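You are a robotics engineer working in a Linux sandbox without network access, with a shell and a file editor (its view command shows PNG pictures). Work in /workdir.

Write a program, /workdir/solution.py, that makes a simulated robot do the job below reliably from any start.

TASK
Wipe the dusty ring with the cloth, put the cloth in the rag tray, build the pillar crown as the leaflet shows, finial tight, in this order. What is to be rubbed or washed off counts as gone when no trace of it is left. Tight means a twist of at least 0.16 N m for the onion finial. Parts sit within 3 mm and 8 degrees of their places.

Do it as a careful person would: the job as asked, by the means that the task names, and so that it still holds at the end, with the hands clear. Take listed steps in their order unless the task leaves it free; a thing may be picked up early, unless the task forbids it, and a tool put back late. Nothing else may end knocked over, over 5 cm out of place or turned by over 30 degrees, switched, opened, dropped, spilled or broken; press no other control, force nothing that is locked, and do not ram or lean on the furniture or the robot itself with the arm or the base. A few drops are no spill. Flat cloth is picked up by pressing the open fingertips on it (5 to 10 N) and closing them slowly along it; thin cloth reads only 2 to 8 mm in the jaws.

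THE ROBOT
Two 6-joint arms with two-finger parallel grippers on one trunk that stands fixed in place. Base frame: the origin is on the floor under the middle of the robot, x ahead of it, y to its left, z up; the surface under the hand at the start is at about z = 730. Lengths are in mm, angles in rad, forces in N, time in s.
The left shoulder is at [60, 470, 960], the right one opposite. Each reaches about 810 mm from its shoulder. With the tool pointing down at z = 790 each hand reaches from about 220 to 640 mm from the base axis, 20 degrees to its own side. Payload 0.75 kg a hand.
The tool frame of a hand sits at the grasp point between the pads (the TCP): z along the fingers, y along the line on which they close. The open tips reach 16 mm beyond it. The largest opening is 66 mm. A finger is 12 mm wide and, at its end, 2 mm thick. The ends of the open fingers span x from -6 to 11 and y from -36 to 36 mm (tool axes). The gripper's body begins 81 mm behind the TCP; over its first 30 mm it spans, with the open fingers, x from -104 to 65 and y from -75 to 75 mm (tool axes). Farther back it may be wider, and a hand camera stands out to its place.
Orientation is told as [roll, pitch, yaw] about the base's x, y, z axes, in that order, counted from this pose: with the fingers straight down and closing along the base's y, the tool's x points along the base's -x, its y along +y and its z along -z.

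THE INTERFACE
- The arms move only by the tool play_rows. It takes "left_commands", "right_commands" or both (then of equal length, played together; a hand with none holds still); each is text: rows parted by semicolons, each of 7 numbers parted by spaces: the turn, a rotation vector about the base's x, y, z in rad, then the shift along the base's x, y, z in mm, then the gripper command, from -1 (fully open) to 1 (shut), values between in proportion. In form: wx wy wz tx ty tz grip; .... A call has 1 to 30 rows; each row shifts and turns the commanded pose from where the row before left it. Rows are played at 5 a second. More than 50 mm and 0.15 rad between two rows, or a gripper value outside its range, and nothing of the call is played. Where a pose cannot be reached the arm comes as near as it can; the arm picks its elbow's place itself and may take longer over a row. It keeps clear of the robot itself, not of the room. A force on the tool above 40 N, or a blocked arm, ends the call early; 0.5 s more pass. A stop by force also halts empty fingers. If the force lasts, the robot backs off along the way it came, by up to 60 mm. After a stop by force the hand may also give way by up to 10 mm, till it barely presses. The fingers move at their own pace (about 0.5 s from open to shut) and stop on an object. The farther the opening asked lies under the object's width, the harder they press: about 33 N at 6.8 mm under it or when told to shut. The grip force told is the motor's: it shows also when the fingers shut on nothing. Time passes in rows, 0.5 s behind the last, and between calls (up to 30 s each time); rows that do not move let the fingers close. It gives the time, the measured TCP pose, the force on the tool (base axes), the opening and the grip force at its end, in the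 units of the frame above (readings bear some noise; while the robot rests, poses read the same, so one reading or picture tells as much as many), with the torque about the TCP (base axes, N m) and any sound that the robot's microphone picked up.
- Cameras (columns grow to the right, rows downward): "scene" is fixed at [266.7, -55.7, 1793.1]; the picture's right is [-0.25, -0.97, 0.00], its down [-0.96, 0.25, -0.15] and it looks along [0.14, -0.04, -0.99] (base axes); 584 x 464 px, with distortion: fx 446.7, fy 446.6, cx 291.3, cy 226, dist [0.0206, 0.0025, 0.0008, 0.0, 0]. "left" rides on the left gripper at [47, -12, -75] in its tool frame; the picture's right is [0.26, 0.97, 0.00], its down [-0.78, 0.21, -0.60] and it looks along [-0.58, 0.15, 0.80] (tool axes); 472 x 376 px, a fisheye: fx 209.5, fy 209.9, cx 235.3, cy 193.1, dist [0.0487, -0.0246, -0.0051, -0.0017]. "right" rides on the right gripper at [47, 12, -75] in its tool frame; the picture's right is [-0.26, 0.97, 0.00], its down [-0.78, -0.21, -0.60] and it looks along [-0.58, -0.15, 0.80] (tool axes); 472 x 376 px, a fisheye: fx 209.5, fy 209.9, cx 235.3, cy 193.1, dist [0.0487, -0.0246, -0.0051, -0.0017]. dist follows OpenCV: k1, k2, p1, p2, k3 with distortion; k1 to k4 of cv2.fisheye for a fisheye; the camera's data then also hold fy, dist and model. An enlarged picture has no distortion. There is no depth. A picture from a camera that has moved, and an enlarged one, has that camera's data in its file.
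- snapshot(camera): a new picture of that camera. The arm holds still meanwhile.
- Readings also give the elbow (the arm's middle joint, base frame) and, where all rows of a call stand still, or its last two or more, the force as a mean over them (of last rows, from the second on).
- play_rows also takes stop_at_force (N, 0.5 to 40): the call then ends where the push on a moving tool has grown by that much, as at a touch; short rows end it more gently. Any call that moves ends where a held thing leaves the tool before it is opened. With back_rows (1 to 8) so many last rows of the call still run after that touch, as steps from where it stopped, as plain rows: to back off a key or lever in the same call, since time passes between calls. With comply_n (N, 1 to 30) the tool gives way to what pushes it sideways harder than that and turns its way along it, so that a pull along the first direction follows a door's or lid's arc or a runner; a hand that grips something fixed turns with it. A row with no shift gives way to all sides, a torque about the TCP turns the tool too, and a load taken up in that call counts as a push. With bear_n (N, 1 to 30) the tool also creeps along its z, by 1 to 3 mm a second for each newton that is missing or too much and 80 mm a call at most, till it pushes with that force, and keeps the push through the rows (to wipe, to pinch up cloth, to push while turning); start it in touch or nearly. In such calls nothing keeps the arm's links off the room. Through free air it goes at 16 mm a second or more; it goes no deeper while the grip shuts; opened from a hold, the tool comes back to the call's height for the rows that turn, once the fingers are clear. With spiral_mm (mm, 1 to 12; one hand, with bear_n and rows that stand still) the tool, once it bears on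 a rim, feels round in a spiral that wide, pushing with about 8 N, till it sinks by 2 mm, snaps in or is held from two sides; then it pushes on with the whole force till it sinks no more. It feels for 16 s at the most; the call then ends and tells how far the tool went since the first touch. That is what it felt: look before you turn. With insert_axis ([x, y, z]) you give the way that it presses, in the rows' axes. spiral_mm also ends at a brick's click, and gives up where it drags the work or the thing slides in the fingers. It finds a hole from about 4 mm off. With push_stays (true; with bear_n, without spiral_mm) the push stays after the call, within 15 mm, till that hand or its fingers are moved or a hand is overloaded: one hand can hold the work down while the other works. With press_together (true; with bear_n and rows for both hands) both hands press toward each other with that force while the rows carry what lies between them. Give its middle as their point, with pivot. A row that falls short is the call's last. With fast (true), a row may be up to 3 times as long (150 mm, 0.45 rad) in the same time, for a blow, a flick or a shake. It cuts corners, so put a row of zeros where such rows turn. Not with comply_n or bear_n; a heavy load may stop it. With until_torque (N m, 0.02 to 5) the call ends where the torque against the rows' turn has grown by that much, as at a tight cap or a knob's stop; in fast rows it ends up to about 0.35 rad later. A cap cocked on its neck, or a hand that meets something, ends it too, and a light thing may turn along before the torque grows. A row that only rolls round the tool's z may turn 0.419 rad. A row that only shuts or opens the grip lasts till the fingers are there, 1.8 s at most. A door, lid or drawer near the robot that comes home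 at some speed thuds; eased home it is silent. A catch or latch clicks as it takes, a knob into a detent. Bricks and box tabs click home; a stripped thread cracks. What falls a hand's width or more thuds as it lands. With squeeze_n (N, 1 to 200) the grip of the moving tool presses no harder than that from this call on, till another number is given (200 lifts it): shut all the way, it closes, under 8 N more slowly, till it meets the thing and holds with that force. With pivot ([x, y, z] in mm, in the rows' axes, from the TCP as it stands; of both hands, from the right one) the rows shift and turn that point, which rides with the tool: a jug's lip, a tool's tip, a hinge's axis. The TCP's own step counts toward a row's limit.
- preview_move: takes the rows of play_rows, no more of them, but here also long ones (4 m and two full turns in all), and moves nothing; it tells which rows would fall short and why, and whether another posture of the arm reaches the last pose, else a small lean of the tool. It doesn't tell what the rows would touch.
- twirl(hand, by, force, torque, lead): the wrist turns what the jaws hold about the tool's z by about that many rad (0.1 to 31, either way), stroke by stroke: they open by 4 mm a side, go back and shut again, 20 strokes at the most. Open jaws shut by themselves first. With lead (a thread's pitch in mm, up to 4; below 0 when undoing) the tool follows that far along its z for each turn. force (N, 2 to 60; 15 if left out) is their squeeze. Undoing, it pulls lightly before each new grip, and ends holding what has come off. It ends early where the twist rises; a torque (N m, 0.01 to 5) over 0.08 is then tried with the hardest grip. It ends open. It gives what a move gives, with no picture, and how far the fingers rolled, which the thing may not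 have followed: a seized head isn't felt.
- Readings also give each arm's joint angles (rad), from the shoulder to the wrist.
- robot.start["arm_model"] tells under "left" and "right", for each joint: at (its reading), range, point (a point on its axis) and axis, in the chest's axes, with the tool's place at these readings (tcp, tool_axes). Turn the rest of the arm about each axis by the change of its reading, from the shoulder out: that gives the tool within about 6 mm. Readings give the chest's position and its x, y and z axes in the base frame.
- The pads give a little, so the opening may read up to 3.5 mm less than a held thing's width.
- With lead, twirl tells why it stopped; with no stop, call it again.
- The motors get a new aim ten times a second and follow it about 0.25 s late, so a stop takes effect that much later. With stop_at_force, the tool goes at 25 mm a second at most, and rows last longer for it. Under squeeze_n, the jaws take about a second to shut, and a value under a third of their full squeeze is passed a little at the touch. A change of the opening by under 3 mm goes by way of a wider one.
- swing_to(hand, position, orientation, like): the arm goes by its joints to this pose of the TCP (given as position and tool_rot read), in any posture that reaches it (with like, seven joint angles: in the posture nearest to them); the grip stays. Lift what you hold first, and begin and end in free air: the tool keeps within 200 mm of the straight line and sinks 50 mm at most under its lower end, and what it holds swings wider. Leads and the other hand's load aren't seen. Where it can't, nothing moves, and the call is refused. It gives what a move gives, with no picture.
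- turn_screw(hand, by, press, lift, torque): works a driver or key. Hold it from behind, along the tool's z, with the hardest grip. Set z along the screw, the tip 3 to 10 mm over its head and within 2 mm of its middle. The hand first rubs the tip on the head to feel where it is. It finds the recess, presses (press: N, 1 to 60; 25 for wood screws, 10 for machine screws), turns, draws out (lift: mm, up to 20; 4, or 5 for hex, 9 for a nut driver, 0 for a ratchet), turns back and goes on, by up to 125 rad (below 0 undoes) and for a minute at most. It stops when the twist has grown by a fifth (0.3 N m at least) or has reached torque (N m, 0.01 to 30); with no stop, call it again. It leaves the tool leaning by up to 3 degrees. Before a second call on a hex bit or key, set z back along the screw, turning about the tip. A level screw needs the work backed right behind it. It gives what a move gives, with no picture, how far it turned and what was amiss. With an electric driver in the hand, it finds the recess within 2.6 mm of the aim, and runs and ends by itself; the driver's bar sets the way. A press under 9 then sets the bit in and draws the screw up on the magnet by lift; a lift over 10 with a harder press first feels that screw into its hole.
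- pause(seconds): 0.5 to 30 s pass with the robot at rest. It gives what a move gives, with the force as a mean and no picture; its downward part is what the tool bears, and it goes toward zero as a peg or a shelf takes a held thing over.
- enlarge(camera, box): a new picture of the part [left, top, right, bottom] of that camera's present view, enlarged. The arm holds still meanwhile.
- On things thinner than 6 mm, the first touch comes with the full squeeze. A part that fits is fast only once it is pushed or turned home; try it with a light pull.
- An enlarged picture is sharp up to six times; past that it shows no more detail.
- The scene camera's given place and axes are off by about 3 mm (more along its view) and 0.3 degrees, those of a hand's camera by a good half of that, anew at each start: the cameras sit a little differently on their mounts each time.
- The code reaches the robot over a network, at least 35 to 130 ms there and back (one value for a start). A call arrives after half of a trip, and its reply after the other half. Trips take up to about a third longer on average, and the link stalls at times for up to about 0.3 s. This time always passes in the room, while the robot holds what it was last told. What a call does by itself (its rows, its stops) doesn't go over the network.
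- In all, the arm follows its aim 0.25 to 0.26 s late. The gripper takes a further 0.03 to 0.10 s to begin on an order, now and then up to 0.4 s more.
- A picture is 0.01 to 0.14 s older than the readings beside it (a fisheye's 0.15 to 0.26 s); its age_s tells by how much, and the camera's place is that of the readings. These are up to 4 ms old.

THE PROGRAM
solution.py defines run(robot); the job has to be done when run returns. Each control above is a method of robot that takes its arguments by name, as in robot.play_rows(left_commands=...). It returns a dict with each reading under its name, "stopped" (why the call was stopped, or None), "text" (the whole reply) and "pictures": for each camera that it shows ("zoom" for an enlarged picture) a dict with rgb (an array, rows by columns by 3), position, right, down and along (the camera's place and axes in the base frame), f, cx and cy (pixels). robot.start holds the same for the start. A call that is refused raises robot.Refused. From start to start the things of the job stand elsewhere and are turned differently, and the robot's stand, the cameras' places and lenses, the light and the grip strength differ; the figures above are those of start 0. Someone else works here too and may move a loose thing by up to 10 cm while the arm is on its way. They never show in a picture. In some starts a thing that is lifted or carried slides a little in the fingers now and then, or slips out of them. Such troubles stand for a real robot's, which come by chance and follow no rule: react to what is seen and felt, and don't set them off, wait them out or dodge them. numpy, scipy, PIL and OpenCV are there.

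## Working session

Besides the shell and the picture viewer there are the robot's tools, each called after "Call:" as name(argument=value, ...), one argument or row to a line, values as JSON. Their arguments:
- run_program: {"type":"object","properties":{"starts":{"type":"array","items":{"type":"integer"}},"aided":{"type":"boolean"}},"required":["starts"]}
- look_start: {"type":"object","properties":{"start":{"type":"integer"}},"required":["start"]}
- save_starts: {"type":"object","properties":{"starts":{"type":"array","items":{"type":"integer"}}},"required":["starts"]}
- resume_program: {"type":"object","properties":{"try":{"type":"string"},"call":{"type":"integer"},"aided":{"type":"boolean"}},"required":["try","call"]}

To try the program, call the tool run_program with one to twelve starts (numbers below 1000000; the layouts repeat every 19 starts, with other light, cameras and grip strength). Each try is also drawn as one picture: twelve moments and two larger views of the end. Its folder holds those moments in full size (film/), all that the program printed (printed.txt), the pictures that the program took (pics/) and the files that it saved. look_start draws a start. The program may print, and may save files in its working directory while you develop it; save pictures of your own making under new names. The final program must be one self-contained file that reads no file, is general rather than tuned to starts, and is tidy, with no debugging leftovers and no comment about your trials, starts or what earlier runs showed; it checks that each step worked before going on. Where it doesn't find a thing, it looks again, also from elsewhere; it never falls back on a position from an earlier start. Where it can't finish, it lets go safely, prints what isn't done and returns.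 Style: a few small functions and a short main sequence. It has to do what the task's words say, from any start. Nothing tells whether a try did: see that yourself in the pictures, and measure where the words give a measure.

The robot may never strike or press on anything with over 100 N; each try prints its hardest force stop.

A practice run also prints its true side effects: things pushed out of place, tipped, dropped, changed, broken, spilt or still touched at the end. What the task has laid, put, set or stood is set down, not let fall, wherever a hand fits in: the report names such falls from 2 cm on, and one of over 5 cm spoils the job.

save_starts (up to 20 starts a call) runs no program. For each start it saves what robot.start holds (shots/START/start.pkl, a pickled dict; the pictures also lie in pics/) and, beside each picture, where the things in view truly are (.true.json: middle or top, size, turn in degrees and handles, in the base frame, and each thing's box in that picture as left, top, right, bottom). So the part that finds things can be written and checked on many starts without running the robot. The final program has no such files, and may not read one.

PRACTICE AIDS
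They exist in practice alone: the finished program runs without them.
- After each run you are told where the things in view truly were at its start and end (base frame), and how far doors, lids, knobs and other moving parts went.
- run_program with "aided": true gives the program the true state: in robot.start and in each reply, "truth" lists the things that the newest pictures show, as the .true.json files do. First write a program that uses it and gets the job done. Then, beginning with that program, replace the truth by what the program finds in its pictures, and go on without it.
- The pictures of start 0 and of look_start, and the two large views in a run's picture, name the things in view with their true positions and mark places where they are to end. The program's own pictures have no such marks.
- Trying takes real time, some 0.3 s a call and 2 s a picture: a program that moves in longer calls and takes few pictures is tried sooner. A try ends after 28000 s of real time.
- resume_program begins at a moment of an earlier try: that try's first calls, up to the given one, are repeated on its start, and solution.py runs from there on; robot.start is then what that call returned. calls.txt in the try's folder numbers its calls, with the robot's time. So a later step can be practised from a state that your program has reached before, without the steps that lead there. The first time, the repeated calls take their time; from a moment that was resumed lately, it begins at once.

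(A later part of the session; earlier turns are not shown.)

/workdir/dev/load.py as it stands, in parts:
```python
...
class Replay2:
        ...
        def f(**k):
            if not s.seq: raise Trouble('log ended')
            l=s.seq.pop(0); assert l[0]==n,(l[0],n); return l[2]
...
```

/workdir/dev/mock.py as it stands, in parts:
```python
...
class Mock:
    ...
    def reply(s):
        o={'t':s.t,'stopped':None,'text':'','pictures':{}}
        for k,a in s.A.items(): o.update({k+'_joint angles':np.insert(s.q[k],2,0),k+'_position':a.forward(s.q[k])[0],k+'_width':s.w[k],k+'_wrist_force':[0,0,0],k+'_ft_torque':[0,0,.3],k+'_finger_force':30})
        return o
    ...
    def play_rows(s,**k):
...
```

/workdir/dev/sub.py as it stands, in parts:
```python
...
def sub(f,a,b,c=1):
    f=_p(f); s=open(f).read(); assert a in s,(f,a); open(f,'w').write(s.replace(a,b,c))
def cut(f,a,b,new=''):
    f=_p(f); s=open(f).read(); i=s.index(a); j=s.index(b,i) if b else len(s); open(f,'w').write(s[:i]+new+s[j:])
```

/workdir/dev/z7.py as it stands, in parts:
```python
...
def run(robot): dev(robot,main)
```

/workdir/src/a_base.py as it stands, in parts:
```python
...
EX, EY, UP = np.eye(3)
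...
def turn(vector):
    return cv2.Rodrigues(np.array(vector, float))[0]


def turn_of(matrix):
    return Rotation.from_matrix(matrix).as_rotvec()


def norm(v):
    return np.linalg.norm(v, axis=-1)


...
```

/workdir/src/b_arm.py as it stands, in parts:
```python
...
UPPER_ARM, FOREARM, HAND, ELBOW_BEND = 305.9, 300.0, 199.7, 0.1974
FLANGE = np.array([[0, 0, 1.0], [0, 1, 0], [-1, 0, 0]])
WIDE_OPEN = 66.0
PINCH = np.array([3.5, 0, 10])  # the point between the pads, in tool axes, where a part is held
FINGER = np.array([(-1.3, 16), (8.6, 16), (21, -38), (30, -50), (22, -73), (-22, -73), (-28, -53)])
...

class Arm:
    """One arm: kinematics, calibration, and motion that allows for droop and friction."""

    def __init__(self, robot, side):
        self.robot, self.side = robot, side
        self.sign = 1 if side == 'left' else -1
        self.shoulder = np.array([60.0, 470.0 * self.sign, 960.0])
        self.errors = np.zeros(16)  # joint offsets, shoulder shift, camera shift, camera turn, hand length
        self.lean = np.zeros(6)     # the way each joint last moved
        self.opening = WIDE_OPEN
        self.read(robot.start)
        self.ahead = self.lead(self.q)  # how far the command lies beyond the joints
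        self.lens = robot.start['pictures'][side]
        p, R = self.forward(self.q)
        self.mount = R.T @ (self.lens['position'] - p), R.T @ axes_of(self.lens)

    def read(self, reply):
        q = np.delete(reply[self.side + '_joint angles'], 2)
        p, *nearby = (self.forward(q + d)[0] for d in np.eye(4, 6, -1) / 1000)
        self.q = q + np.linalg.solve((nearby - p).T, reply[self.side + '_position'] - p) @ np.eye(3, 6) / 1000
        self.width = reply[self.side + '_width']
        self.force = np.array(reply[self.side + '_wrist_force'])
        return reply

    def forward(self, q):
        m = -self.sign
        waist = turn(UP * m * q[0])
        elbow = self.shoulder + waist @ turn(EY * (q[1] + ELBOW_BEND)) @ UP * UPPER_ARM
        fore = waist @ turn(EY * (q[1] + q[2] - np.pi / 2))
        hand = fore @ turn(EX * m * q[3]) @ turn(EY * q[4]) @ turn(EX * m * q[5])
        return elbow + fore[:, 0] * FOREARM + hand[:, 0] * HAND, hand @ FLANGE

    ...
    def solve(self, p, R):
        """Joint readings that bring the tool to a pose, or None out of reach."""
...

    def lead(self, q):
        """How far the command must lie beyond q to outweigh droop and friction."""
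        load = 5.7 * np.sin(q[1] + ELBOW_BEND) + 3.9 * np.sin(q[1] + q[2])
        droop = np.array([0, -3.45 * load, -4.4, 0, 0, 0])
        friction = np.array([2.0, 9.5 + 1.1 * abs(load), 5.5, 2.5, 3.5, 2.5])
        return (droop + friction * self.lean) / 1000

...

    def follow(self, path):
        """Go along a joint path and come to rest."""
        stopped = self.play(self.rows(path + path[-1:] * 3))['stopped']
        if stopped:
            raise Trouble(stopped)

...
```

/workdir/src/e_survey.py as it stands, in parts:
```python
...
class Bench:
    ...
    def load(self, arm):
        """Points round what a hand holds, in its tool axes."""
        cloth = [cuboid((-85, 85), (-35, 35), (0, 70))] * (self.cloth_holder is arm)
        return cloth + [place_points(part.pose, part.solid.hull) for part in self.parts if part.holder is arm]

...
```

```bash
cd /workdir; cat > dev/stiff.py <<'E'
exec(open('/workdir/dev/load.py').read())
from scipy.optimize import least_squares
np.set_printoptions(precision=3,suppress=True,linewidth=170)
def jac(a,q):
    p,R=a.forward(q); J=[]
    for d in np.eye(6)*1e-4:
        p1,R1=a.forward(q+d); J.append(np.r_[(p1-p)/1000,turn_of(R1@R.T)]/1e-4)
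    return np.array(J)   # rows: joints
def segs(d):
    start,log=pickle.load(open(d+'/rec.pkl','rb'))
    class F: pass
    F.start=start; out=[]
    for side in('left','right'):
        a=Arm(F,side); seg=[]; rot=np.eye(3); sh=np.zeros(3)
        def state(o):
            a.read(o); w=np.r_[o.get(side+'_mean force',o[side+'_wrist_force']),o[side+'_ft_torque']]; J=jac(a,a.q)
            return dict(q=a.q.copy(),tau=J@w,J=J,pose=a.forward(a.q),rot=rot.copy(),sh=sh.copy(),arm=a)
        seg=[state(start)]
        for n,k,o in log:
            if n=='play_rows' and side+'_commands' in k:
                rows=np.array([r.split() for r in k[side+'_commands'].split(';')],float)
                if o['stopped'] or 'bear_n' in k:
                    out.append(seg); seg=[]; rot=np.eye(3); sh=np.zeros(3); continue
                for r in rows: rot=turn(r[:3])@rot; sh=sh+r[3:6]
                if np.abs(rows[-1,:6]).max()<1e-6: seg.append(state(o))
            elif n in('twirl','swing_to'): out.append(seg); seg=[]
        out.append(seg)
    return [s for s in out if len(s)>2]
def feats(q):
    return np.array([np.sin(q[1]+ELBOW_BEND),np.sin(q[1]+q[2]),1.0])
def ahead(x,s):
    q=s['q']; f=feats(q); R=s['pose'][1]
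    d=np.zeros(6); d[1]=x[6:9]@f; d[2]=x[9]*f[1]+x[10]
    g=s['J']@np.r_[0,0,1,0,0,0]; g2=s['J'][:,3:]@np.cross(R[:,2],UP); g3=s['J'][:,3:]@np.cross(R[:,0],UP)
    d[1]+=x[11]*g2[1]; d[2]+=x[12]*g2[2]; d[3]+=x[13]*g2[3]; d[4]+=x[14]*g2[4]; d[5]+=x[15]*g3[5]
    return (d-x[:6]*s['tau'])/1000
def resid(x,S):
    out=[]
    for seg in S:
        P=[];Rs=[]
        for s in seg:
            p,R=s['arm'].forward(s['q']+ahead(x,s)); P.append(p-s['sh']); Rs.append(s['rot'].T@R)
        P=np.array(P); e=np.array([turn_of(R@Rs[0].T) for R in Rs])
        e=np.array([s['rot']@v for s,v in zip(seg,e-np.median(e,0))])
        out.append(np.c_[P-np.median(P,0),e*200])
    return np.vstack(out)
if __name__=='__main__':
  for d in sys.argv[1:]:
    S=segs(d); x0=np.r_[[3.,3,3,10,20,20],-20,-13,0,0,-4,0,0,0,0,0]
    r=least_squares(lambda x:resid(x,S).ravel(),x0,loss='soft_l1',max_nfev=12)
    e=resid(r.x,S); print(d,len(e),np.round(r.x,1),'rms',np.sqrt((e**2).mean(0)),'max',np.abs(e).max(0))
E
timeout 550 python3 dev/stiff.py runs/035_start14 runs/035_start4 runs/035_start5 runs/033_start3
```

```text
runs/035_start14 76 [  2.    6.9  -2.4   6.   -0.   61.4 -13.7 -79.1  63.8  39.1 -46.2  28.  -26.4   4.1  10.8   6.3] rms [2.108 1.754 5.321 1.244 1.417 1.071] max [ 4.826  6.637 24.093  4.803  5.804  3.087]
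runs/035_start4 94 [  0.4   7.8  -2.3   3.4   0.9  60.3 -12.2   4.2 -19.8 -43.7  38.3  17.9 -10.8   5.2   1.6   5.4] rms [2.101 1.543 4.172 1.248 1.157 0.79 ] max [ 6.567  4.268 13.468  4.268  3.548  2.384]
runs/035_start5 90 [  0.5   7.8  -3.2   4.6   1.4  46.4 -10.8  -5.2 -12.  -18.6  13.9  -0.6  -4.2   6.6   5.5   4.1] rms [2.288 1.384 4.229 1.157 1.21  0.872] max [ 6.106  3.589 13.114  2.851  2.917  1.846]
runs/033_start3 104 [  0.    5.9  -2.9   6.7   2.5  27.2  -2.9  -0.3 -20.   17.8 -21.4   5.3  -7.6   1.1  11.8   8.1] rms [2.282 2.249 4.055 1.248 1.474 0.86 ] max [ 6.532  8.775 12.82   3.56   4.568  2.632]
```

```bash
cd /workdir; cat > /tmp/p1.py <<'E'
exec(open('/workdir/dev/stiff.py').read().split("if __name__")[0])
for d in sys.argv[1:]:
  for seg in segs(d):
    a=seg[0]['arm']
    if a.side!='left' : continue
    print('--')
    s0=seg[0]; p0,R0=a.forward(s0['q']+a.lead(s0['q']))
    for s in seg:
        qc=a.solve(p0+s['sh'],s['rot']@R0)
        print(np.round(s['q'],2),np.round((qc-s['q']-a.lead(s['q']))*1000,0),np.round(-s['tau'],2))
    break
E
python3 /tmp/p1.py runs/035_start14 runs/035_start4; python3 -c "import matplotlib; print('mpl')"
```

```text
--
[0.37 0.02 1.45 0.   1.69 0.37] [ 0. -0.  0.  0.  0.  0.] [ 0.17 -0.22 -0.19  0.07  0.02 -0.02]
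[ 0.15 -0.39  2.28  0.86  0.74  1.73] [ -3. -20.   5.  -2.  -6.  12.] [ 0.86 -0.28  3.58 -0.52  1.62  0.12]
[ 0.58 -0.22  2.06  0.01  1.14  0.23] [ 0.  7. -9.  1.  4. -6.] [ 0.36 -0.94 -4.2   0.06 -1.94 -0.09]
[ 0.23  0.42  1.43  0.91  1.7  -0.19] [-4. 16. -2. 10.  5. -1.] [-2.67  0.11 -3.48  1.15 -2.37 -0.02]
[ 0.69  0.36  1.26 -0.01  1.49 -2.09] [  1. -15. -16.   0.   7.  -2.] [ 0.24 -2.9  -1.18 -0.04  0.24 -0.05]
[ 1.3   0.38  1.42 -1.09  1.29 -1.07] [ 4. 12. -1. -1.  6. -3.] [-0.49  2.18  2.22  0.86  0.19 -0.03]
[0.75 0.29 1.1  0.   1.75 0.75] [ -1. -19.  -6.   2.   4.   5.] [-0.19 -2.57 -0.71 -0.01  1.01  0.02]
[-0.7 -0.3  2.  -0.   1.4  0. ] [ -5. -18.   1.   1.   0.  -5.] [-0.23  0.22  4.11 -0.16  2.21 -0.03]
[ 0.75  0.28  1.13 -0.03  1.72  0.73] [  4.  25. -17.  -4.   7.   5.] [ 0.14 -2.02 -5.48 -0.14 -3.32  0.05]
[ 0.57  0.63  1.39 -0.62  0.73  1.1 ] [ -2.  13.  17. -20. -11.  17.] [-0.39  3.04  2.48  0.27  0.43 -0.09]
[ 0.57  0.64  1.44 -0.68  0.69  1.16] [  3.  14.  12. -14.  -6.   9.] [-0.05  3.19  2.83  0.43  0.5  -0.08]
[ 0.58  0.79  1.45 -0.84  0.58  1.35] [ -1.  16.  -0. -10. -12.   7.] [ 1.46  0.68 -3.17 -0.4  -2.46 -0.07]
[ 0.58  0.79  1.45 -0.84  0.58  1.35] [-1. 15.  2. -8. -7. 10.] [ 0.93  0.81 -2.89 -0.19 -2.27  0.1 ]
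[ 0.58  0.73  1.45 -0.78  0.62  1.27] [  0. -31.   3.  -2.  -3.   2.] [-0.19 -4.31 -0.84 -0.36  0.81 -0.06]
[ 1.05  0.65  1.61 -0.6   1.27  2.35] [-1. 19.  4. -8.  3.  4.] [-0.42  1.7   1.64  0.32 -0.04 -0.04]
[ 1.04  0.71  1.61 -0.61  1.24  2.37] [ -2.  20. -10.  -3.   5.   4.] [ 1.15 -0.75 -4.13 -0.9  -2.96 -0.03]
--
[ 0.23  0.11  1.62 -0.    1.42  0.23] [ 0.  0. -0. -0.  0. -0.] [-0.03  0.06 -0.05 -0.02 -0.13  0.  ]
[ 0.14 -0.39  2.29  0.88  0.74  1.72] [  3. -18.  -5. -14.  -0.  25.] [ 1.15 -0.31  3.97 -0.62  1.88  0.09]
[ 0.59 -0.22  2.05  0.    1.14  0.23] [ 3.  8. -9. -4.  3.  1.] [ 0.27 -1.16 -5.06  0.05 -2.27 -0.04]
[ 0.23  0.42  1.43  0.9   1.7  -0.19] [-1. 13. -3. 12.  0.  2.] [-2.76  0.09 -3.58  1.06 -2.85 -0.07]
[ 0.69  0.37  1.25 -0.    1.5  -2.09] [  1. -19. -18.   3.   7.  -6.] [ 0.26 -3.27 -1.88  0.01 -0.03 -0.03]
[ 1.3   0.38  1.41 -1.09  1.3  -1.08] [ 4. 13.  6. -3. -3. -5.] [-0.38  2.34  2.31  0.94  0.24 -0.03]
[ 0.75  0.3   1.11 -0.    1.75  0.74] [  0. -23.  -6.   2.   1.   8.] [-0.09 -3.47 -2.64  0.07  0.05  0.02]
[-0.71 -0.31  2.    0.01  1.4  -0.  ] [ -2. -16.  -1.   0.   2.  -4.] [-0.29  0.08  4.3  -0.18  2.35  0.01]
[0.75 0.22 1.22 0.05 1.68 0.78] [ 1. 16. -8. -2. -2.  2.] [-0.22 -2.03 -5.87  0.13 -3.32  0.04]
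[ 0.67  0.81  1.24  0.27  1.35 -2.51] [-2. 15.  7.  4.  8. -5.] [ 0.    2.77  2.2  -0.3   0.21 -0.05]
[ 0.68  0.82  1.25  0.27  1.33 -2.51] [ 1. 17.  6.  7.  8. -5.] [ 0.35  2.72  2.02 -0.14  0.09 -0.02]
[ 0.67  0.87  1.25  0.28  1.28 -2.53] [ -3.  23. -10.   4.  10.  -0.] [-0.92 -0.09 -3.28  0.11 -2.95 -0.01]
[ 0.67  0.87  1.25  0.28  1.28 -2.53] [-3. 20. -9.  4. 10. -0.] [-0.71 -0.02 -3.15  0.02 -2.82 -0.02]
[ 0.67  0.82  1.25  0.28  1.34 -2.52] [ -2. -26. -10.   4.  13.   3.] [-0.04 -4.2  -2.1   0.4   0.62  0.02]
[ 0.36  0.72  1.43  0.37  0.7  -0.86] [-0. 14. 12. 11. -7. -9.] [ 0.22  3.33  2.96 -0.32  0.73 -0.02]
[ 0.36  0.77  1.44  0.4   0.65 -0.9 ] [-3. 18.  3.  9.  6. -5.] [ 0.08  3.48  3.12 -0.28  0.86  0.04]Traceback (most recent call last):
  File "<string>", line 1, in <module>
    import matplotlib; print('mpl')
    ^^^^^^^^^^^^^^^^^
ModuleNotFoundError: No module named 'matplotlib'
```

```bash
cd /workdir; python3 - <<'E'
import re
s=open('dev/stiff.py').read()
s=s.replace("return dict(q=a.q.copy(),tau=J@w,","z=a.forward(a.q)[1][:,2]*HAND/1000*LEVER; Jv=J[:,:3]-np.cross(J[:,3:],z); tau=np.r_[Jv[:3]@w[:3],J[3:,3:]@w[3:]]\n            return dict(q=a.q.copy(),tau=tau,")
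s=s.replace("def jac","LEVER=float(os.environ.get('LEVER',1))\ndef jac")
open('dev/stiff.py','w').write(s)
E
python3 /tmp/p1.py runs/035_start14 | head -18; timeout 550 python3 dev/stiff.py runs/035_start14 runs/035_start4;  LEVER=0 timeout 550 python3 dev/stiff.py runs/035_start14
```

```text
--
[0.37 0.02 1.45 0.   1.69 0.37] [ 0. -0.  0.  0.  0.  0.] [ 0.15 -0.24 -0.21 -0.01  0.03 -0.02]
[ 0.15 -0.39  2.28  0.86  0.74  1.73] [ -3. -20.   5.  -2.  -6.  12.] [-0.   -1.89  1.96  0.16 -0.46  0.12]
[ 0.58 -0.22  2.06  0.01  1.14  0.23] [ 0.  7. -9.  1.  4. -6.] [ 0.26  1.   -2.25 -0.11  0.29 -0.09]
[ 0.23  0.42  1.43  0.91  1.7  -0.19] [-4. 16. -2. 10.  5. -1.] [-0.48  1.47 -2.12  0.17  0.47 -0.02]
[ 0.69  0.36  1.26 -0.01  1.49 -2.09] [  1. -15. -16.   0.   7.  -2.] [ 0.19 -3.14 -1.42 -0.11 -0.44 -0.05]
[ 1.3   0.38  1.42 -1.09  1.29 -1.07] [ 4. 12. -1. -1.  6. -3.] [-0.25  1.85  1.88 -0.16 -0.45 -0.03]
[0.75 0.29 1.1  0.   1.75 0.75] [ -1. -19.  -6.   2.   4.   5.] [-0.17 -3.58 -1.71  0.06  0.16  0.02]
[-0.7 -0.3  2.  -0.   1.4  0. ] [ -5. -18.   1.   1.   0.  -5.] [-0.25 -1.99  1.9   0.03 -0.29 -0.03]
[ 0.75  0.28  1.13 -0.03  1.72  0.73] [  4.  25. -17.  -4.   7.   5.] [ 0.09  1.3  -2.16 -0.14  0.31  0.05]
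[ 0.57  0.63  1.39 -0.62  0.73  1.1 ] [ -2.  13.  17. -20. -11.  17.] [-0.35  2.44  1.88 -0.15 -0.46 -0.09]
[ 0.57  0.64  1.44 -0.68  0.69  1.16] [  3.  14.  12. -14.  -6.   9.] [-0.01  2.4   2.04 -0.11 -0.46 -0.08]
[ 0.58  0.79  1.45 -0.84  0.58  1.35] [ -1.  16.  -0. -10. -12.   7.] [ 0.02  2.68 -1.17 -0.08 -0.43 -0.07]
[ 0.58  0.79  1.45 -0.84  0.58  1.35] [-1. 15.  2. -8. -7. 10.] [-0.27  2.68 -1.02  0.13 -0.45  0.1 ]
[ 0.58  0.73  1.45 -0.78  0.62  1.27] [  0. -31.   3.  -2.  -3.   2.] [ 0.3  -4.6  -1.13 -0.1   0.07 -0.06]
[ 1.05  0.65  1.61 -0.6   1.27  2.35] [-1. 19.  4. -8.  3.  4.] [-0.33  1.65  1.59 -0.14 -0.43 -0.04]
[ 1.04  0.71  1.61 -0.61  1.24  2.37] [ -2.  20. -10.  -3.   5.   4.] [-0.55  1.83 -1.55 -0.16 -0.46 -0.03]
runs/035_start14 76 [  7.1   6.6   1.8  10.3   7.4  42.8 -15.5 -12.4   3.9   6.1 -13.1   9.7  -3.6   7.3   7.3   1.8] rms [0.734 0.745 1.668 0.55  0.62  0.958] max [2.402 2.675 6.132 1.65  2.29  2.964]
runs/035_start4 94 [  3.3   6.4   2.7   4.2   8.9  54.3 -17.   -1.4  -8.5 -23.6  17.    3.    4.4   7.2   2.3   4.3] rms [0.847 0.733 1.58  0.615 0.583 0.71 ] max [2.977 2.734 4.619 1.792 1.768 2.13 ]
runs/035_start14 76 [  1.2   6.2  -2.6   4.8  -7.3  54.  -13.1 -75.2  58.4  36.5 -43.7  29.1 -30.2   0.6  15.4  11. ] rms [2.132 1.752 5.365 1.395 1.57  1.069] max [ 4.505  6.76  23.435  4.866  5.882  2.988]
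```

```bash
cd /workdir; cat > dev/stiff2.py <<'E'
exec(open('/workdir/dev/stiff.py').read().split("if __name__")[0])
NAMES='c0 c1 c2 c3 c4 c5 s1 s12 sH e12 eH fH pH rX'.split()
def basis(s):
    q=s['q']; R=s['pose'][1]; B=np.zeros((len(NAMES),6))
    B[:6]=-np.diag(s['tau']); H=s['J'][:,3:]@np.cross(R[:,2],UP); X=s['J'][:,3:]@np.cross(R[:,0],UP)
    B[6,1]=np.sin(q[1]+ELBOW_BEND); B[7,1]=np.sin(q[1]+q[2]); B[8,1]=H[1]; B[9,2]=np.sin(q[1]+q[2]); B[10,2]=H[2]; B[11,3]=H[3]; B[12,4]=H[4]; B[13,5]=X[5]
    return B/1000
def system(S):
    A=[];b=[]
    for seg in S:
        As=[];bs=[]
        for s in seg:
            M=basis(s)@s['J']; p,R=s['pose']
            As.append(np.c_[M[:,:3]*1000,M[:,3:]@s['rot']*200].T); bs.append(np.r_[p-s['sh'],turn_of(s['rot'].T@R@seg[0]['pose'][1].T)*200])
        As,bs=np.array(As),np.array(bs); A.append(np.diff(As,axis=0)); b.append(np.diff(bs,axis=0))
    return np.concatenate(A),np.concatenate(b)
def fit(A,b):
    A=A.reshape(-1,A.shape[-1]); b=b.ravel(); w=np.ones(len(b))
    for _ in range(8):
        x=np.linalg.solve((A.T*w)@A+1e-4*np.eye(A.shape[1]),-(A.T*w)@b); w=1/(1+((A@x+b)/1.5)**2)
    return x
np.set_printoptions(precision=1)
D={d:system(segs(d)) for d in sys.argv[1:] if os.path.exists(d+'/rec.pkl')}
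X=fit(np.concatenate([v[0] for v in D.values()]),np.concatenate([v[1] for v in D.values()])); print(NAMES); print(X)
for d,(A,b) in D.items():
    e=A@X+b; x=fit(A,b); print(d[5:],len(e),x,'rms',np.sqrt((e**2).mean(0)),'own',np.sqrt(((A@x+b)**2).mean(0))[:3],'raw',np.sqrt((b**2).mean(0))[:3])
E
timeout 550 python3 dev/stiff2.py runs/035_* runs/033_* runs/031_start3 runs/028_* runs/024_*
```

```text
['c0', 'c1', 'c2', 'c3', 'c4', 'c5', 's1', 's12', 'sH', 'e12', 'eH', 'fH', 'pH', 'rX']
[  5.1   6.3   3.    9.6  12.7  33.5 -13.9  -9.2   6.4  -7.2   0.1   8.6   2.7   3.2]
035_start14 71 [  6.7   6.5   1.6   9.5   6.1  30.4 -16.   -9.5  10.9  -6.4  -4.7   3.9   6.9   4.5] rms [1.  1.2 2.5 0.8 0.9 1. ] own [1.  1.2 2.2] raw [ 2.   2.1 10.3]
035_start4 88 [  3.5   6.7   2.9   2.2  10.6  54.9 -16.2  -7.8  11.2  -7.7   0.7   9.7  -0.3   1.9] rms [1.1 1.2 2.3 0.8 0.9 1. ] own [1.1 1.2 2.3] raw [ 2.9  2.3 12.2]
035_start5 85 [  3.3   6.2   2.4   3.3  11.5  49.7 -16.2  -7.2  14.7  -8.8  -4.7   6.9  -1.4   4.4] rms [1.1 1.2 2.8 0.8 0.9 1. ] own [1.1 1.2 2.7] raw [ 2.1  2.2 11.3]
033_start14 106 [  6.1   6.    3.   15.1  13.8  25.9 -12.6 -10.8   1.2  -6.3   5.2   6.7   2.8   4.6] rms [1.3 1.3 2.5 0.9 0.9 0.9] own [1.2 1.3 2.6] raw [ 2.6  2.2 12.8]
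033_start3 98 [  4.5   6.1   4.   12.5  13.    1.9 -10.2 -10.1   6.2  -6.2   2.5   8.8   2.8   0.7] rms [1.5 1.6 2.2 1.  0.8 1. ] own [1.5 1.5 2.2] raw [ 2.9  3.4 12.6]
033_start4 145 [  3.2   6.    3.1  13.   12.9  12.5 -13.8  -7.6   4.   -9.2   0.9   9.1   4.9   4.6] rms [1.2 1.4 1.6 0.9 0.8 0.9] own [1.1 1.3 1.7] raw [ 2.7  2.8 13.6]
031_start3 23 [  8.3   7.1   2.9  17.6  12.9  22.8 -15.9  -8.2   6.8  -5.7  -1.6  10.5   4.7   1.3] rms [1.6 1.6 1.9 1.  0.6 1.1] own [1.  0.9 1.7] raw [ 3.6  3.8 11.5]
028_start14 30 [  4.3   6.6   3.9   5.9  16.7  41.2 -16.   -7.2  10.   -7.7   1.2  11.1   4.4   1.9] rms [2.3 2.6 7.8 2.2 1.8 1.1] own [2.2 2.7 7.9] raw [ 2.5  2.5 13.5]
028_start3 38 [  6.6   6.1   2.6  14.   13.3  15.4 -17.8  -9.8   6.3  -6.4  -3.    8.7   3.2   4.4] rms [1.2 1.4 2.2 0.9 0.8 1.1] own [1.1 1.3 2.2] raw [ 3.2  3.6 14.6]
028_start4 21 [  0.8   7.4   2.3   6.8   5.7  68.8 -10.5 -10.2  -2.2  -9.5  -0.5   4.6   1.3   2.5] rms [3.  1.5 3.  1.6 1.7 1.5] own [3.4 1.2 2.6] raw [ 2.2  1.8 11.5]
024_start190 17 [  6.    7.2   3.1  14.2  15.8  19.6 -17.2  -7.2   7.6  -8.   -6.3   8.    3.2   4.5] rms [1.1 1.6 2.2 1.1 0.7 0.8] own [1.2 1.5 1.7] raw [ 1.6  2.7 11.3]
024_start192 17 [  7.9   7.1   2.1  13.4  12.9  55.9 -25.5  -2.3  16.7 -12.4  -6.3   9.5   0.9   1.8] rms [1.8 1.8 2.  1.1 1.  0.9] own [1.9 2.4 1.4] raw [ 2.   2.8 11.6]
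024_start193 17 [  3.9   7.6   2.   12.7   8.   17.3 -13.4 -10.9   2.7  -6.5  -5.5  12.9   1.7   4.6] rms [2.1 1.5 2.1 1.  0.7 0.7] own [2.1 1.4 1. ] raw [ 2.3  2.2 10.9]
024_start197 17 [  5.    7.1   2.2  -4.6  11.7  70.3 -19.   -8.3   7.8  -7.9  -6.   11.2   3.3   9.4] rms [1.1 1.1 1.9 0.9 0.6 1.1] own [1.2 1.  1.2] raw [ 1.7  2.5 11.7]
024_start205 19 [  3.8   6.8   2.7  19.2  10.8  30.3 -16.1  -8.7  -5.5  -8.4   4.8   9.7  -3.1  -1.6] rms [1.1 1.4 2.3 0.9 0.9 0.9] own [1.  1.1 2. ] raw [ 2.3  2.2 11.4]
024_start320 17 [  7.3   7.1   2.7   8.8  13.5  46.  -18.   -8.9  14.2  -4.6  -3.2   7.9   7.2  -3.9] rms [1.7 1.2 2.5 0.8 0.5 0.8] own [1.9 0.9 2.1] raw [ 1.8  2.7 11.6]
```

```bash
cd /workdir; cat > /tmp/p2.py <<'E'
exec(open('/workdir/dev/stiff.py').read().split("if __name__")[0])
D=[]
for d in sys.argv[1:]:
    if not os.path.exists(d+'/rec.pkl'): continue
    start,log=pickle.load(open(d+'/rec.pkl','rb'))
    class F: pass
    F.start=start
    for side in('left','right'):
        a=Arm(F,side)
        for n,k,o in log:
            if n=='play_rows' and side+'_commands' in k and len(k)==1 and not o['stopped']:
                rows=np.array([r.split() for r in k[side+'_commands'].split(';')],float)
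                if len(rows)<5 or np.abs(rows[-2:,:6]).max()>1e-6: continue
                a.read(o); J=jac(a,a.q); w=np.r_[o.get(side+'_mean force',o[side+'_wrist_force']),o[side+'_ft_torque']]
                p,R=a.forward(a.q); Jv=J[:,:3]-np.cross(J[:,3:],R[:,2]*HAND/1000); tau=-np.r_[Jv[:3]@w[:3],J[3:,3:]@w[3:]]
                qs=[a.q]
                for r in rows[::-1]:
                    p,R=p-r[3:6],turn(-r[:3])@R; q=a.solve(p,R)
                    if q is None: break
                    qs.append(q)
                dq=-np.diff(qs,axis=0); run=np.zeros(6); done=np.zeros(6,bool)
                for v in dq:
                    done|=(v*run<0)&(np.abs(v)>3e-4); run+=np.where(done,0,v)
                last=[v for v in dq if norm(v)>1e-3]
                if last: D.append(np.r_[a.q,run,tau,last[0],J[3:,3:]@np.cross(R[:,2],UP),o[side+'_width']])
D=np.array(D); np.save('/tmp/D.npy',D); print(D.shape)
E
python3 /tmp/p2.py runs/035_* runs/033_* runs/031_* runs/032_* runs/028_* runs/024_*; cat > /tmp/p3.py <<'E'
import numpy as np
np.set_printoptions(precision=2,suppress=True,linewidth=170)
D=np.load('/tmp/D.npy'); q,run,tau,last=D[:,:6],D[:,6:12],D[:,12:18],D[:,18:24]
load=5.7*np.sin(q[:,1]+.1974)+3.9*np.sin(q[:,1]+q[:,2]); s12=np.sin(q[:,1]+q[:,2])
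for j,m in enumerate([.015,.07,.03,.02,.03,.03]):
    ok=np.abs(run[:,j])>m; s=np.sign(run[ok,j]); L=[load,load,s12,D[:,24],D[:,25],D[:,26]][j][ok]
    A=np.c_[s,s*np.abs(L),L,np.ones(len(s)),last[ok,j]]; x=np.linalg.lstsq(A,tau[ok,j],rcond=None)[0]
    x2=np.linalg.lstsq(A[:,[0,3]],tau[ok,j],rcond=None)[0]
    print(j,ok.sum(),x,'rms',(A@x-tau[ok,j]).std().round(2),x2,(A[:,[0,3]]@x2-tau[ok,j]).std().round(2))
E
python3 /tmp/p3.py
```

```text
(514, 28)
0 188 [ 0.47 -0.    0.03 -0.19 -4.16] rms 0.43 [0.29 0.02] 0.44
1 195 [ 0.39  0.42 -0.06 -0.51 -9.68] rms 0.78 [ 2.87 -0.67] 1.08
2 195 [ 0.77  1.09 -0.46  0.23  0.49] rms 0.46 [ 1.78 -0.2 ] 0.48
3 202 [0.05 0.06 0.01 0.01 0.83] rms 0.05 [0.08 0.01] 0.06
4 256 [0.36 0.01 0.04 0.02 0.45] rms 0.13 [0.37 0.02] 0.13
5 230 [-0.   -0.01  0.02 -0.    0.37] rms 0.05 [ 0.01 -0.  ] 0.05
```

```bash
cd /workdir; cat > /tmp/p4.py <<'E'
exec(open('/workdir/dev/stiff.py').read().split("if __name__")[0])
for d in sys.argv[1:]:
    start,log=pickle.load(open(d+'/rec.pkl','rb')); print(d)
    class F: pass
    F.start=start; a=Arm(F,'left')
    for i,(n,k,o) in enumerate(log):
        if i<76: continue
        if n=='snapshot':
            print('   ',i,[(t['name'][:8],t['centre'],{x:t[x] for x in t if x in('yaw','turn','tilt')}) for t in o['truth'] if 'centre' in t and ('plate' in t['name'] or 'finial' in t['name'])])
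        if n=='play_rows' and 'left_commands' in k and i>len(log)-26:
            a.read(o); R=a.forward(a.q)[1]
            print(i,'q5 %.3f tau5 %.3f'%(a.q[5],R[:,2]@o['left_ft_torque']),o['left_wrist_force'],o['left_width'],o['left_finger_force'],{x:k[x] for x in k if x!='left_commands'},o['stopped'] and 'STOP',[x for x in o if 'sound' in x])
E
python3 /tmp/p4.py runs/035_start14 runs/035_start5 | cut -c1-220
```

```text
runs/035_start14
    77 [('pillar p', [473.0, 144.0, 816.0], {'yaw': 83.0, 'tilt': 0}), ('onion fi', [473.0, 144.0, 920.0], {'yaw': -50.0, 'tilt': 0})]
    83 [('pillar p', [473.0, 144.0, 816.0], {'yaw': 82.0, 'tilt': 0}), ('onion fi', [473.0, 144.0, 919.0], {'yaw': 171.0, 'tilt': 0})]
    92 [('pillar p', [473.0, 144.0, 816.0], {'yaw': 82.0, 'tilt': 0}), ('onion fi', [473.0, 144.0, 918.0], {'yaw': -114.0, 'tilt': 0})]
    101 [('pillar p', [471.0, 144.0, 816.0], {'yaw': 81.0, 'tilt': 0}), ('onion fi', [471.0, 144.0, 917.0], {'yaw': -52.0, 'tilt': 0})]
    110 [('pillar p', [471.0, 144.0, 816.0], {'yaw': 81.0, 'tilt': 0}), ('onion fi', [471.0, 144.0, 916.0], {'yaw': 14.0, 'tilt': 0})]
    119 [('pillar p', [470.0, 144.0, 816.0], {'yaw': 79.0, 'tilt': 0}), ('onion fi', [470.0, 144.0, 915.0], {'yaw': 77.0, 'tilt': 0})]
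    128 [('pillar p', [470.0, 144.0, 816.0], {'yaw': 79.0, 'tilt': 0}), ('onion fi', [470.0, 144.0, 914.0], {'yaw': 141.0, 'tilt': 0})]
135 q5 2.841 tau5 0.026 [-0.8, 1.6, -4.6] 65.9 0.2 {} None []
136 q5 2.845 tau5 0.020 [-6.6, 4.5, -5.0] 65.9 0.0 {} None []
    137 [('pillar p', [469.0, 142.0, 816.0], {'yaw': 74.0, 'tilt': 0}), ('onion fi', [469.0, 142.0, 913.0], {'yaw': -156.0, 'tilt': 0})]
138 q5 2.834 tau5 -0.022 [3.3, -2.2, 5.4] 65.9 0.1 {} None []
139 q5 2.834 tau5 -0.007 [-8.4, 6.0, 1.3] 36.9 8.7 {'squeeze_n': 10} None []
140 q5 -1.248 tau5 -0.089 [9.1, -7.4, 8.4] 36.9 8.6 {'until_torque': 0.08} None []
141 q5 -1.581 tau5 0.064 [15.4, -12.3, 6.7] 36.9 8.2 {'until_torque': 0.08} STOP []
    142 [('pillar p', [470.0, 142.0, 816.0], {'yaw': 74.0, 'tilt': 0}), ('onion fi', [470.0, 142.0, 912.0], {'yaw': -52.0, 'tilt': 0})]
143 q5 -1.578 tau5 0.163 [0.5, 1.4, 0.5] 35.6 32.1 {'squeeze_n': 200} None []
144 q5 -1.606 tau5 -0.055 [-6.1, 6.1, -12.7] 35.6 32.4 {} None []
145 q5 -1.607 tau5 -0.045 [-6.8, 5.6, -12.6] 35.6 32.0 {} None []
146 q5 -1.649 tau5 -0.064 [-7.9, 6.2, -12.6] 35.6 32.3 {} None []
147 q5 -1.651 tau5 -0.014 [-6.5, 5.8, -12.6] 35.6 31.5 {} None []
148 q5 -1.688 tau5 -0.074 [-6.9, 6.0, -11.6] 35.6 32.1 {} None []
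149 q5 -1.689 tau5 -0.083 [-7.2, 6.0, -11.2] 35.6 32.2 {} None []
150 q5 -1.724 tau5 -0.043 [-6.7, 6.0, -12.2] 35.6 31.7 {} None []
151 q5 -1.724 tau5 -0.052 [-6.4, 6.0, -12.4] 35.6 31.7 {} None []
152 q5 -1.766 tau5 -0.064 [-8.2, 6.9, -12.5] 35.6 31.8 {} None []
153 q5 -1.768 tau5 -0.093 [-5.6, 5.6, -13.2] 35.6 32.3 {} None []
154 q5 -1.805 tau5 -0.014 [-7.8, 5.9, -12.5] 35.6 32.3 {} None []
155 q5 -1.806 tau5 -0.012 [-7.5, 6.4, -12.5] 35.6 32.7 {} None []
    156 [('pillar p', [469.0, 142.0, 816.0], {'yaw': 61.0, 'tilt': 0}), ('onion fi', [469.0, 142.0, 912.0], {'yaw': -65.0, 'tilt': 0})]
157 q5 -1.810 tau5 -0.030 [1.1, -0.2, -6.8] 65.6 0.1 {} None []
158 q5 -1.810 tau5 -0.027 [-2.9, 3.2, -8.9] 65.6 0.2 {} None []
159 q5 0.002 tau5 0.074 [9.8, 7.2, 5.1] 65.6 0.0 {} None []
runs/035_start5
    76 [('pillar p', [516.0, 218.0, 816.0], {'yaw': -95.0, 'tilt': 0}), ('onion fi', [379.0, 82.0, 775.0], {'yaw': -96.0, 'tilt': 0})]
    81 [('pillar p', [516.0, 218.0, 816.0], {'yaw': -95.0, 'tilt': 0}), ('onion fi', [377.0, 83.0, 803.0], {'yaw': -96.0, 'tilt': 0})]
    84 [('pillar p', [516.0, 218.0, 816.0], {'yaw': -95.0, 'tilt': 0}), ('onion fi', [499.0, 184.0, 937.0], {'yaw': -166.0, 'tilt': 2})]
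    91 [('pillar p', [515.0, 217.0, 816.0], {'yaw': -94.0, 'tilt': 0}), ('onion fi', [515.0, 217.0, 920.0], {'yaw': -165.0, 'tilt': 0})]
    97 [('pillar p', [515.0, 217.0, 816.0], {'yaw': -94.0, 'tilt': 0}), ('onion fi', [515.0, 217.0, 919.0], {'yaw': 123.0, 'tilt': 0})]
    106 [('pillar p', [514.0, 218.0, 816.0], {'yaw': -95.0, 'tilt': 0}), ('onion fi', [514.0, 218.0, 918.0], {'yaw': -179.0, 'tilt': 0})]
    115 [('pillar p', [514.0, 217.0, 816.0], {'yaw': -95.0, 'tilt': 0}), ('onion fi', [514.0, 217.0, 917.0], {'yaw': -114.0, 'tilt': 0})]
    124 [('pillar p', [513.0, 218.0, 816.0], {'yaw': -95.0, 'tilt': 0}), ('onion fi', [513.0, 218.0, 916.0], {'yaw': -53.0, 'tilt': 0})]
    133 [('pillar p', [511.0, 220.0, 816.0], {'yaw': -98.0, 'tilt': 0}), ('onion fi', [511.0, 220.0, 915.0], {'yaw': 10.0, 'tilt': 0})]
    142 [('pillar p', [510.0, 220.0, 816.0], {'yaw': -99.0, 'tilt': 0}), ('onion fi', [510.0, 220.0, 914.0], {'yaw': 74.0, 'tilt': 0})]
    151 [('pillar p', [508.0, 223.0, 816.0], {'yaw': -103.0, 'tilt': 0}), ('onion fi', [508.0, 223.0, 913.0], {'yaw': 137.0, 'tilt': 0})]
157 q5 1.754 tau5 0.051 [0.1, 0.5, -5.3] 66.2 0.0 {} None []
158 q5 2.850 tau5 0.036 [-8.2, 4.7, -4.5] 66.2 0.2 {} None []
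159 q5 2.852 tau5 0.096 [-7.1, 3.4, -4.0] 66.2 0.1 {} None []
    160 [('pillar p', [505.0, 222.0, 816.0], {'yaw': -104.0, 'tilt': 0}), ('onion fi', [505.0, 222.0, 912.0], {'yaw': -152.0, 'tilt': 0})]
161 q5 2.847 tau5 0.005 [-12.8, 7.1, 0.4] 66.2 0.0 {} None []
162 q5 2.845 tau5 -0.027 [3.5, -2.2, 5.6] 35.4 9.0 {'squeeze_n': 10} None []
163 q5 2.716 tau5 0.225 [2.5, -1.0, 0.8] 35.9 9.8 {'until_torque': 0.08} STOP []
    164 [('pillar p', [505.0, 222.0, 816.0], {'yaw': -104.0, 'tilt': 0}), ('onion fi', [505.0, 222.0, 912.0], {'yaw': -162.0, 'tilt': 0})]
165 q5 2.717 tau5 0.156 [2.0, -0.2, 1.0] 35.1 23.1 {'squeeze_n': 200} None []
166 q5 2.707 tau5 -0.266 [18.9, -10.3, -3.0] 35.1 22.9 {} None []
167 q5 2.705 tau5 -0.288 [14.6, -8.2, -4.1] 35.1 22.7 {} None []
168 q5 2.663 tau5 -0.247 [0.8, -1.1, -6.8] 35.1 22.9 {} None []
169 q5 2.646 tau5 -0.074 [-12.8, 6.9, -14.4] 35.1 23.1 {} None []
170 q5 2.613 tau5 -0.144 [-1.2, 0.5, -9.9] 35.1 23.0 {} None []
171 q5 2.611 tau5 -0.100 [-0.7, -0.7, -10.8] 35.1 23.1 {} None []
172 q5 2.573 tau5 -0.259 [9.0, -5.0, -6.1] 35.1 22.9 {} None []
173 q5 2.573 tau5 -0.250 [7.9, -5.2, -6.7] 35.1 23.1 {} None []
174 q5 2.539 tau5 -0.213 [5.1, -3.7, -7.4] 35.1 22.9 {} None []
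175 q5 2.539 tau5 -0.246 [5.0, -2.8, -7.1] 35.1 22.8 {} None []
176 q5 2.498 tau5 -0.209 [10.1, -5.0, -5.2] 35.1 22.9 {} None []
177 q5 2.489 tau5 -0.087 [-12.1, 5.5, -14.5] 35.1 23.2 {} None []
    178 [('pillar p', [505.0, 222.0, 816.0], {'yaw': -116.0, 'tilt': 0}), ('onion fi', [505.0, 222.0, 912.0], {'yaw': -175.0, 'tilt': 0})]
179 q5 2.485 tau5 -0.036 [-2.7, 1.6, -7.7] 66.1 0.0 {} None []
180 q5 2.489 tau5 0.001 [0.4, -0.9, -7.2] 66.1 0.1 {} None []
181 q5 -0.002 tau5 -0.044 [10.0, 7.5, 3.3] 66.1 0.0 {} None []
```

```bash
cd /workdir; cat dev/sub.py; cp -r src /tmp/src_bak_ctx7
python3 - <<'E'
exec(open('/workdir/dev/sub.py').read())
sub('b_arm.py','''        self.lean = np.zeros(6)     # the way each joint last moved
        self.opening = WIDE_OPEN
        self.read(robot.start)
        self.ahead = self.lead(self.q)  # how far the command lies beyond the joints
''','''        self.opening = WIDE_OPEN
        self.read(robot.start)
''')
cut('b_arm.py','    def read(self, reply):','    def forward(self, q):','''    def read(self, reply):
        """Note the joint angles, the opening, and the torque that each motor exerts beyond the arm's weight."""
        q = np.delete(reply[self.side + '_joint angles'], 2)
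        p, R = self.forward(q)
        nearby = [self.forward(q + d) for d in np.eye(6) / 1000]
        shifts = np.array([p1 - p for p1, _ in nearby[:3]])
        self.q = q + np.linalg.solve(shifts.T, reply[self.side + '_position'] - p) @ np.eye(3, 6) / 1000
        self.width = reply[self.side + '_width']
        force = reply.get(self.side + '_mean force', reply[self.side + '_wrist_force'])
        self.effort = -np.r_[[(p1 - p - (R1 - R)[:, 2] * HAND) @ force for p1, R1 in nearby[:3]],
                             [1000 * turn_of(R1 @ R.T) @ reply[self.side + '_ft_torque'] for _, R1 in nearby[3:]]]
        return reply

''')
cut('b_arm.py','    def lead(self, q):','    def follow(self, path):','''    def command(self, q, effort):
        """The commanded pose under which the soft joints stand at q and exert that effort."""
        return self.forward(q + COMPLIANCE * effort - np.eye(6)[1] * 0.0025 * shoulder_load(q))

    def rows(self, path):
        """Command rows that take the joints through path."""
        rows, last, effort = [], self.q, self.effort
        p0, R0 = self.command(last, effort)
        for q in path:
            moving = np.abs(q - last) > 4e-4
            last, effort = np.where(moving, q, last), np.where(moving, friction(q, np.sign(q - last)), effort)
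            p1, R1 = self.command(q, effort)
            step = np.r_[turn_of(R1 @ R0.T), p1 - p0]
            parts = int(max(norm(step[:3]) / 0.148, norm(step[3:]) / 49)) + 1
            rows += [step / parts] * parts
            p0, R0 = p1, R1
        return rows

    def send(self, rows, **options):
        text = ';'.join(' '.join('%.5f' % v for v in row) for row in rows)
        return self.read(self.robot.play_rows(**{self.side + '_commands': text}, **options))

    def play(self, rows, openings=None, **options):
        """Play any number of rows; returns why they were stopped, if they were."""
        openings = [self.opening] * len(rows) if openings is None else openings
        rows, self.opening = np.c_[rows, 1 - 2 * np.array(openings) / WIDE_OPEN], openings[-1]
        for first in range(0, len(rows), 30):
            stopped = self.send(rows[first:first + 30], **options)['stopped']
            if stopped:
                self.send([rows[-1] * np.eye(7)[6]] * 2)
                return stopped

''')
sub('b_arm.py',"self.play(self.rows(path + path[-1:] * 3))['stopped']","self.play(self.rows(path + path[-1:] * 3))")
sub('b_arm.py','''WIDE_OPEN = 66.0
''','''COMPLIANCE = np.array([5, 6.4, 3, 9, 11, 45]) / 1000  # rad per N m
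WIDE_OPEN = 66.0
''')
sub('b_arm.py','''class Arm:
''','''def shoulder_load(q):
    return 5.7 * np.sin(q[1] + ELBOW_BEND) + 3.9 * np.sin(q[1] + q[2])


def friction(q, way):
    """The efforts that the joints need to move, each in its way."""
    load = shoulder_load(q)
    return way * [0.3, 0.35 + 0.42 * abs(load), 1.8, 0.08, 0.37, 0.03] - [0, 0.5 + 0.06 * load, 0.2, 0, 0, 0]


class Arm:
''')
E
grep -n "\.force\|\.ahead\|\.lean\|\.lead\|\['stopped'\]\|\.rest(\|\.play(" src/*.py dev/harness.py dev/mock.py dev/truebench.py
```

```text
import os
def _p(f): return next(p for p in (f if f[0]=='/' else '/workdir/'+f,'/workdir/src/'+f,'/workdir/dev/'+f) if os.path.exists(p))
def sub(f,a,b,c=1):
    f=_p(f); s=open(f).read(); assert a in s,(f,a); open(f,'w').write(s.replace(a,b,c))
def cut(f,a,b,new=''):
    f=_p(f); s=open(f).read(); i=s.index(a); j=s.index(b,i) if b else len(s); open(f,'w').write(s[:i]+new+s[j:])
src/b_arm.py:124:            stopped = self.send(rows[first:first + 30], **options)['stopped']
src/b_arm.py:131:        stopped = self.play(self.rows(path + path[-1:] * 3))
src/b_arm.py:160:        return self.play([np.zeros(6)] * count, **options)
src/b_arm.py:164:        self.rest(2, **options)
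src/b_arm.py:168:        return self.rest(9, bear_n=force, insert_axis=[0, 0, -1], **options)
src/h_build.py:131:    reply = arm.play(arm.rows(list(path)), **options)
src/h_build.py:132:    say('roll', goal, options, 'q5', arm.q[5], 'T', reply['left_ft_torque'], 'F', arm.force, 'p', arm.pose()[0], 'w', arm.width, reply['left_finger_force'])
src/h_build.py:133:    return bool(reply['stopped'])
src/h_build.py:157:    arm.rest(3)
src/h_build.py:174:        if abs(arm.rest(3)['left_ft_torque'][2]) > 0.27:
src/i_cloth.py:15:    arm.rest(8, bear_n=6)
src/i_cloth.py:16:    arm.play([np.zeros(6)] * 8, np.linspace(WIDE_OPEN, 0, 8), bear_n=6)
src/i_cloth.py:50:        right.play(np.c_[np.zeros((30, 3)), np.diff(circles, axis=0)])
src/i_cloth.py:53:        left.rest(1)
dev/harness.py:11:            if o.get('stopped'): say('STOP',o['stopped'])
dev/harness.py:67:        n=len(RB[0].log); g(self,p,*a,**k); say(name,self.side[0],p,'err',self.pose()[0]-p,'calls',len(RB[0].log)-n,'F',self.force,'w',self.width)
dev/harness.py:82:    p=self.pose()[0]; r=_press(self,*a,**k); say('press',a[0],k,'went',self.pose()[0]-p,'F',self.force,'w',self.width,[l for l in r['text'].split('\n') if not l.startswith(('left','right','chest','t:','stopped'))]); return r
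dev/mock.py:29:        s.cmd={k:a.forward(a.q+a.ahead) for k,a in s.A.items()}; s.q={k:a.q for k,a in s.A.items()}; s.low=[]; s.holding={}
dev/mock.py:47:                pts=arm.body(q-arm.ahead,np.vstack(G['fingers'](s.w[side])+G['PALM']+b.load(arm)))
dev/mock.py:53:            foot=compose(a.forward(q-arm.ahead),held[0].pose)[0]
dev/mock.py:56:        s.q[side]=q-arm.ahead; w=(1-r[6])*33; p=a.forward(s.q[side])[0]
```

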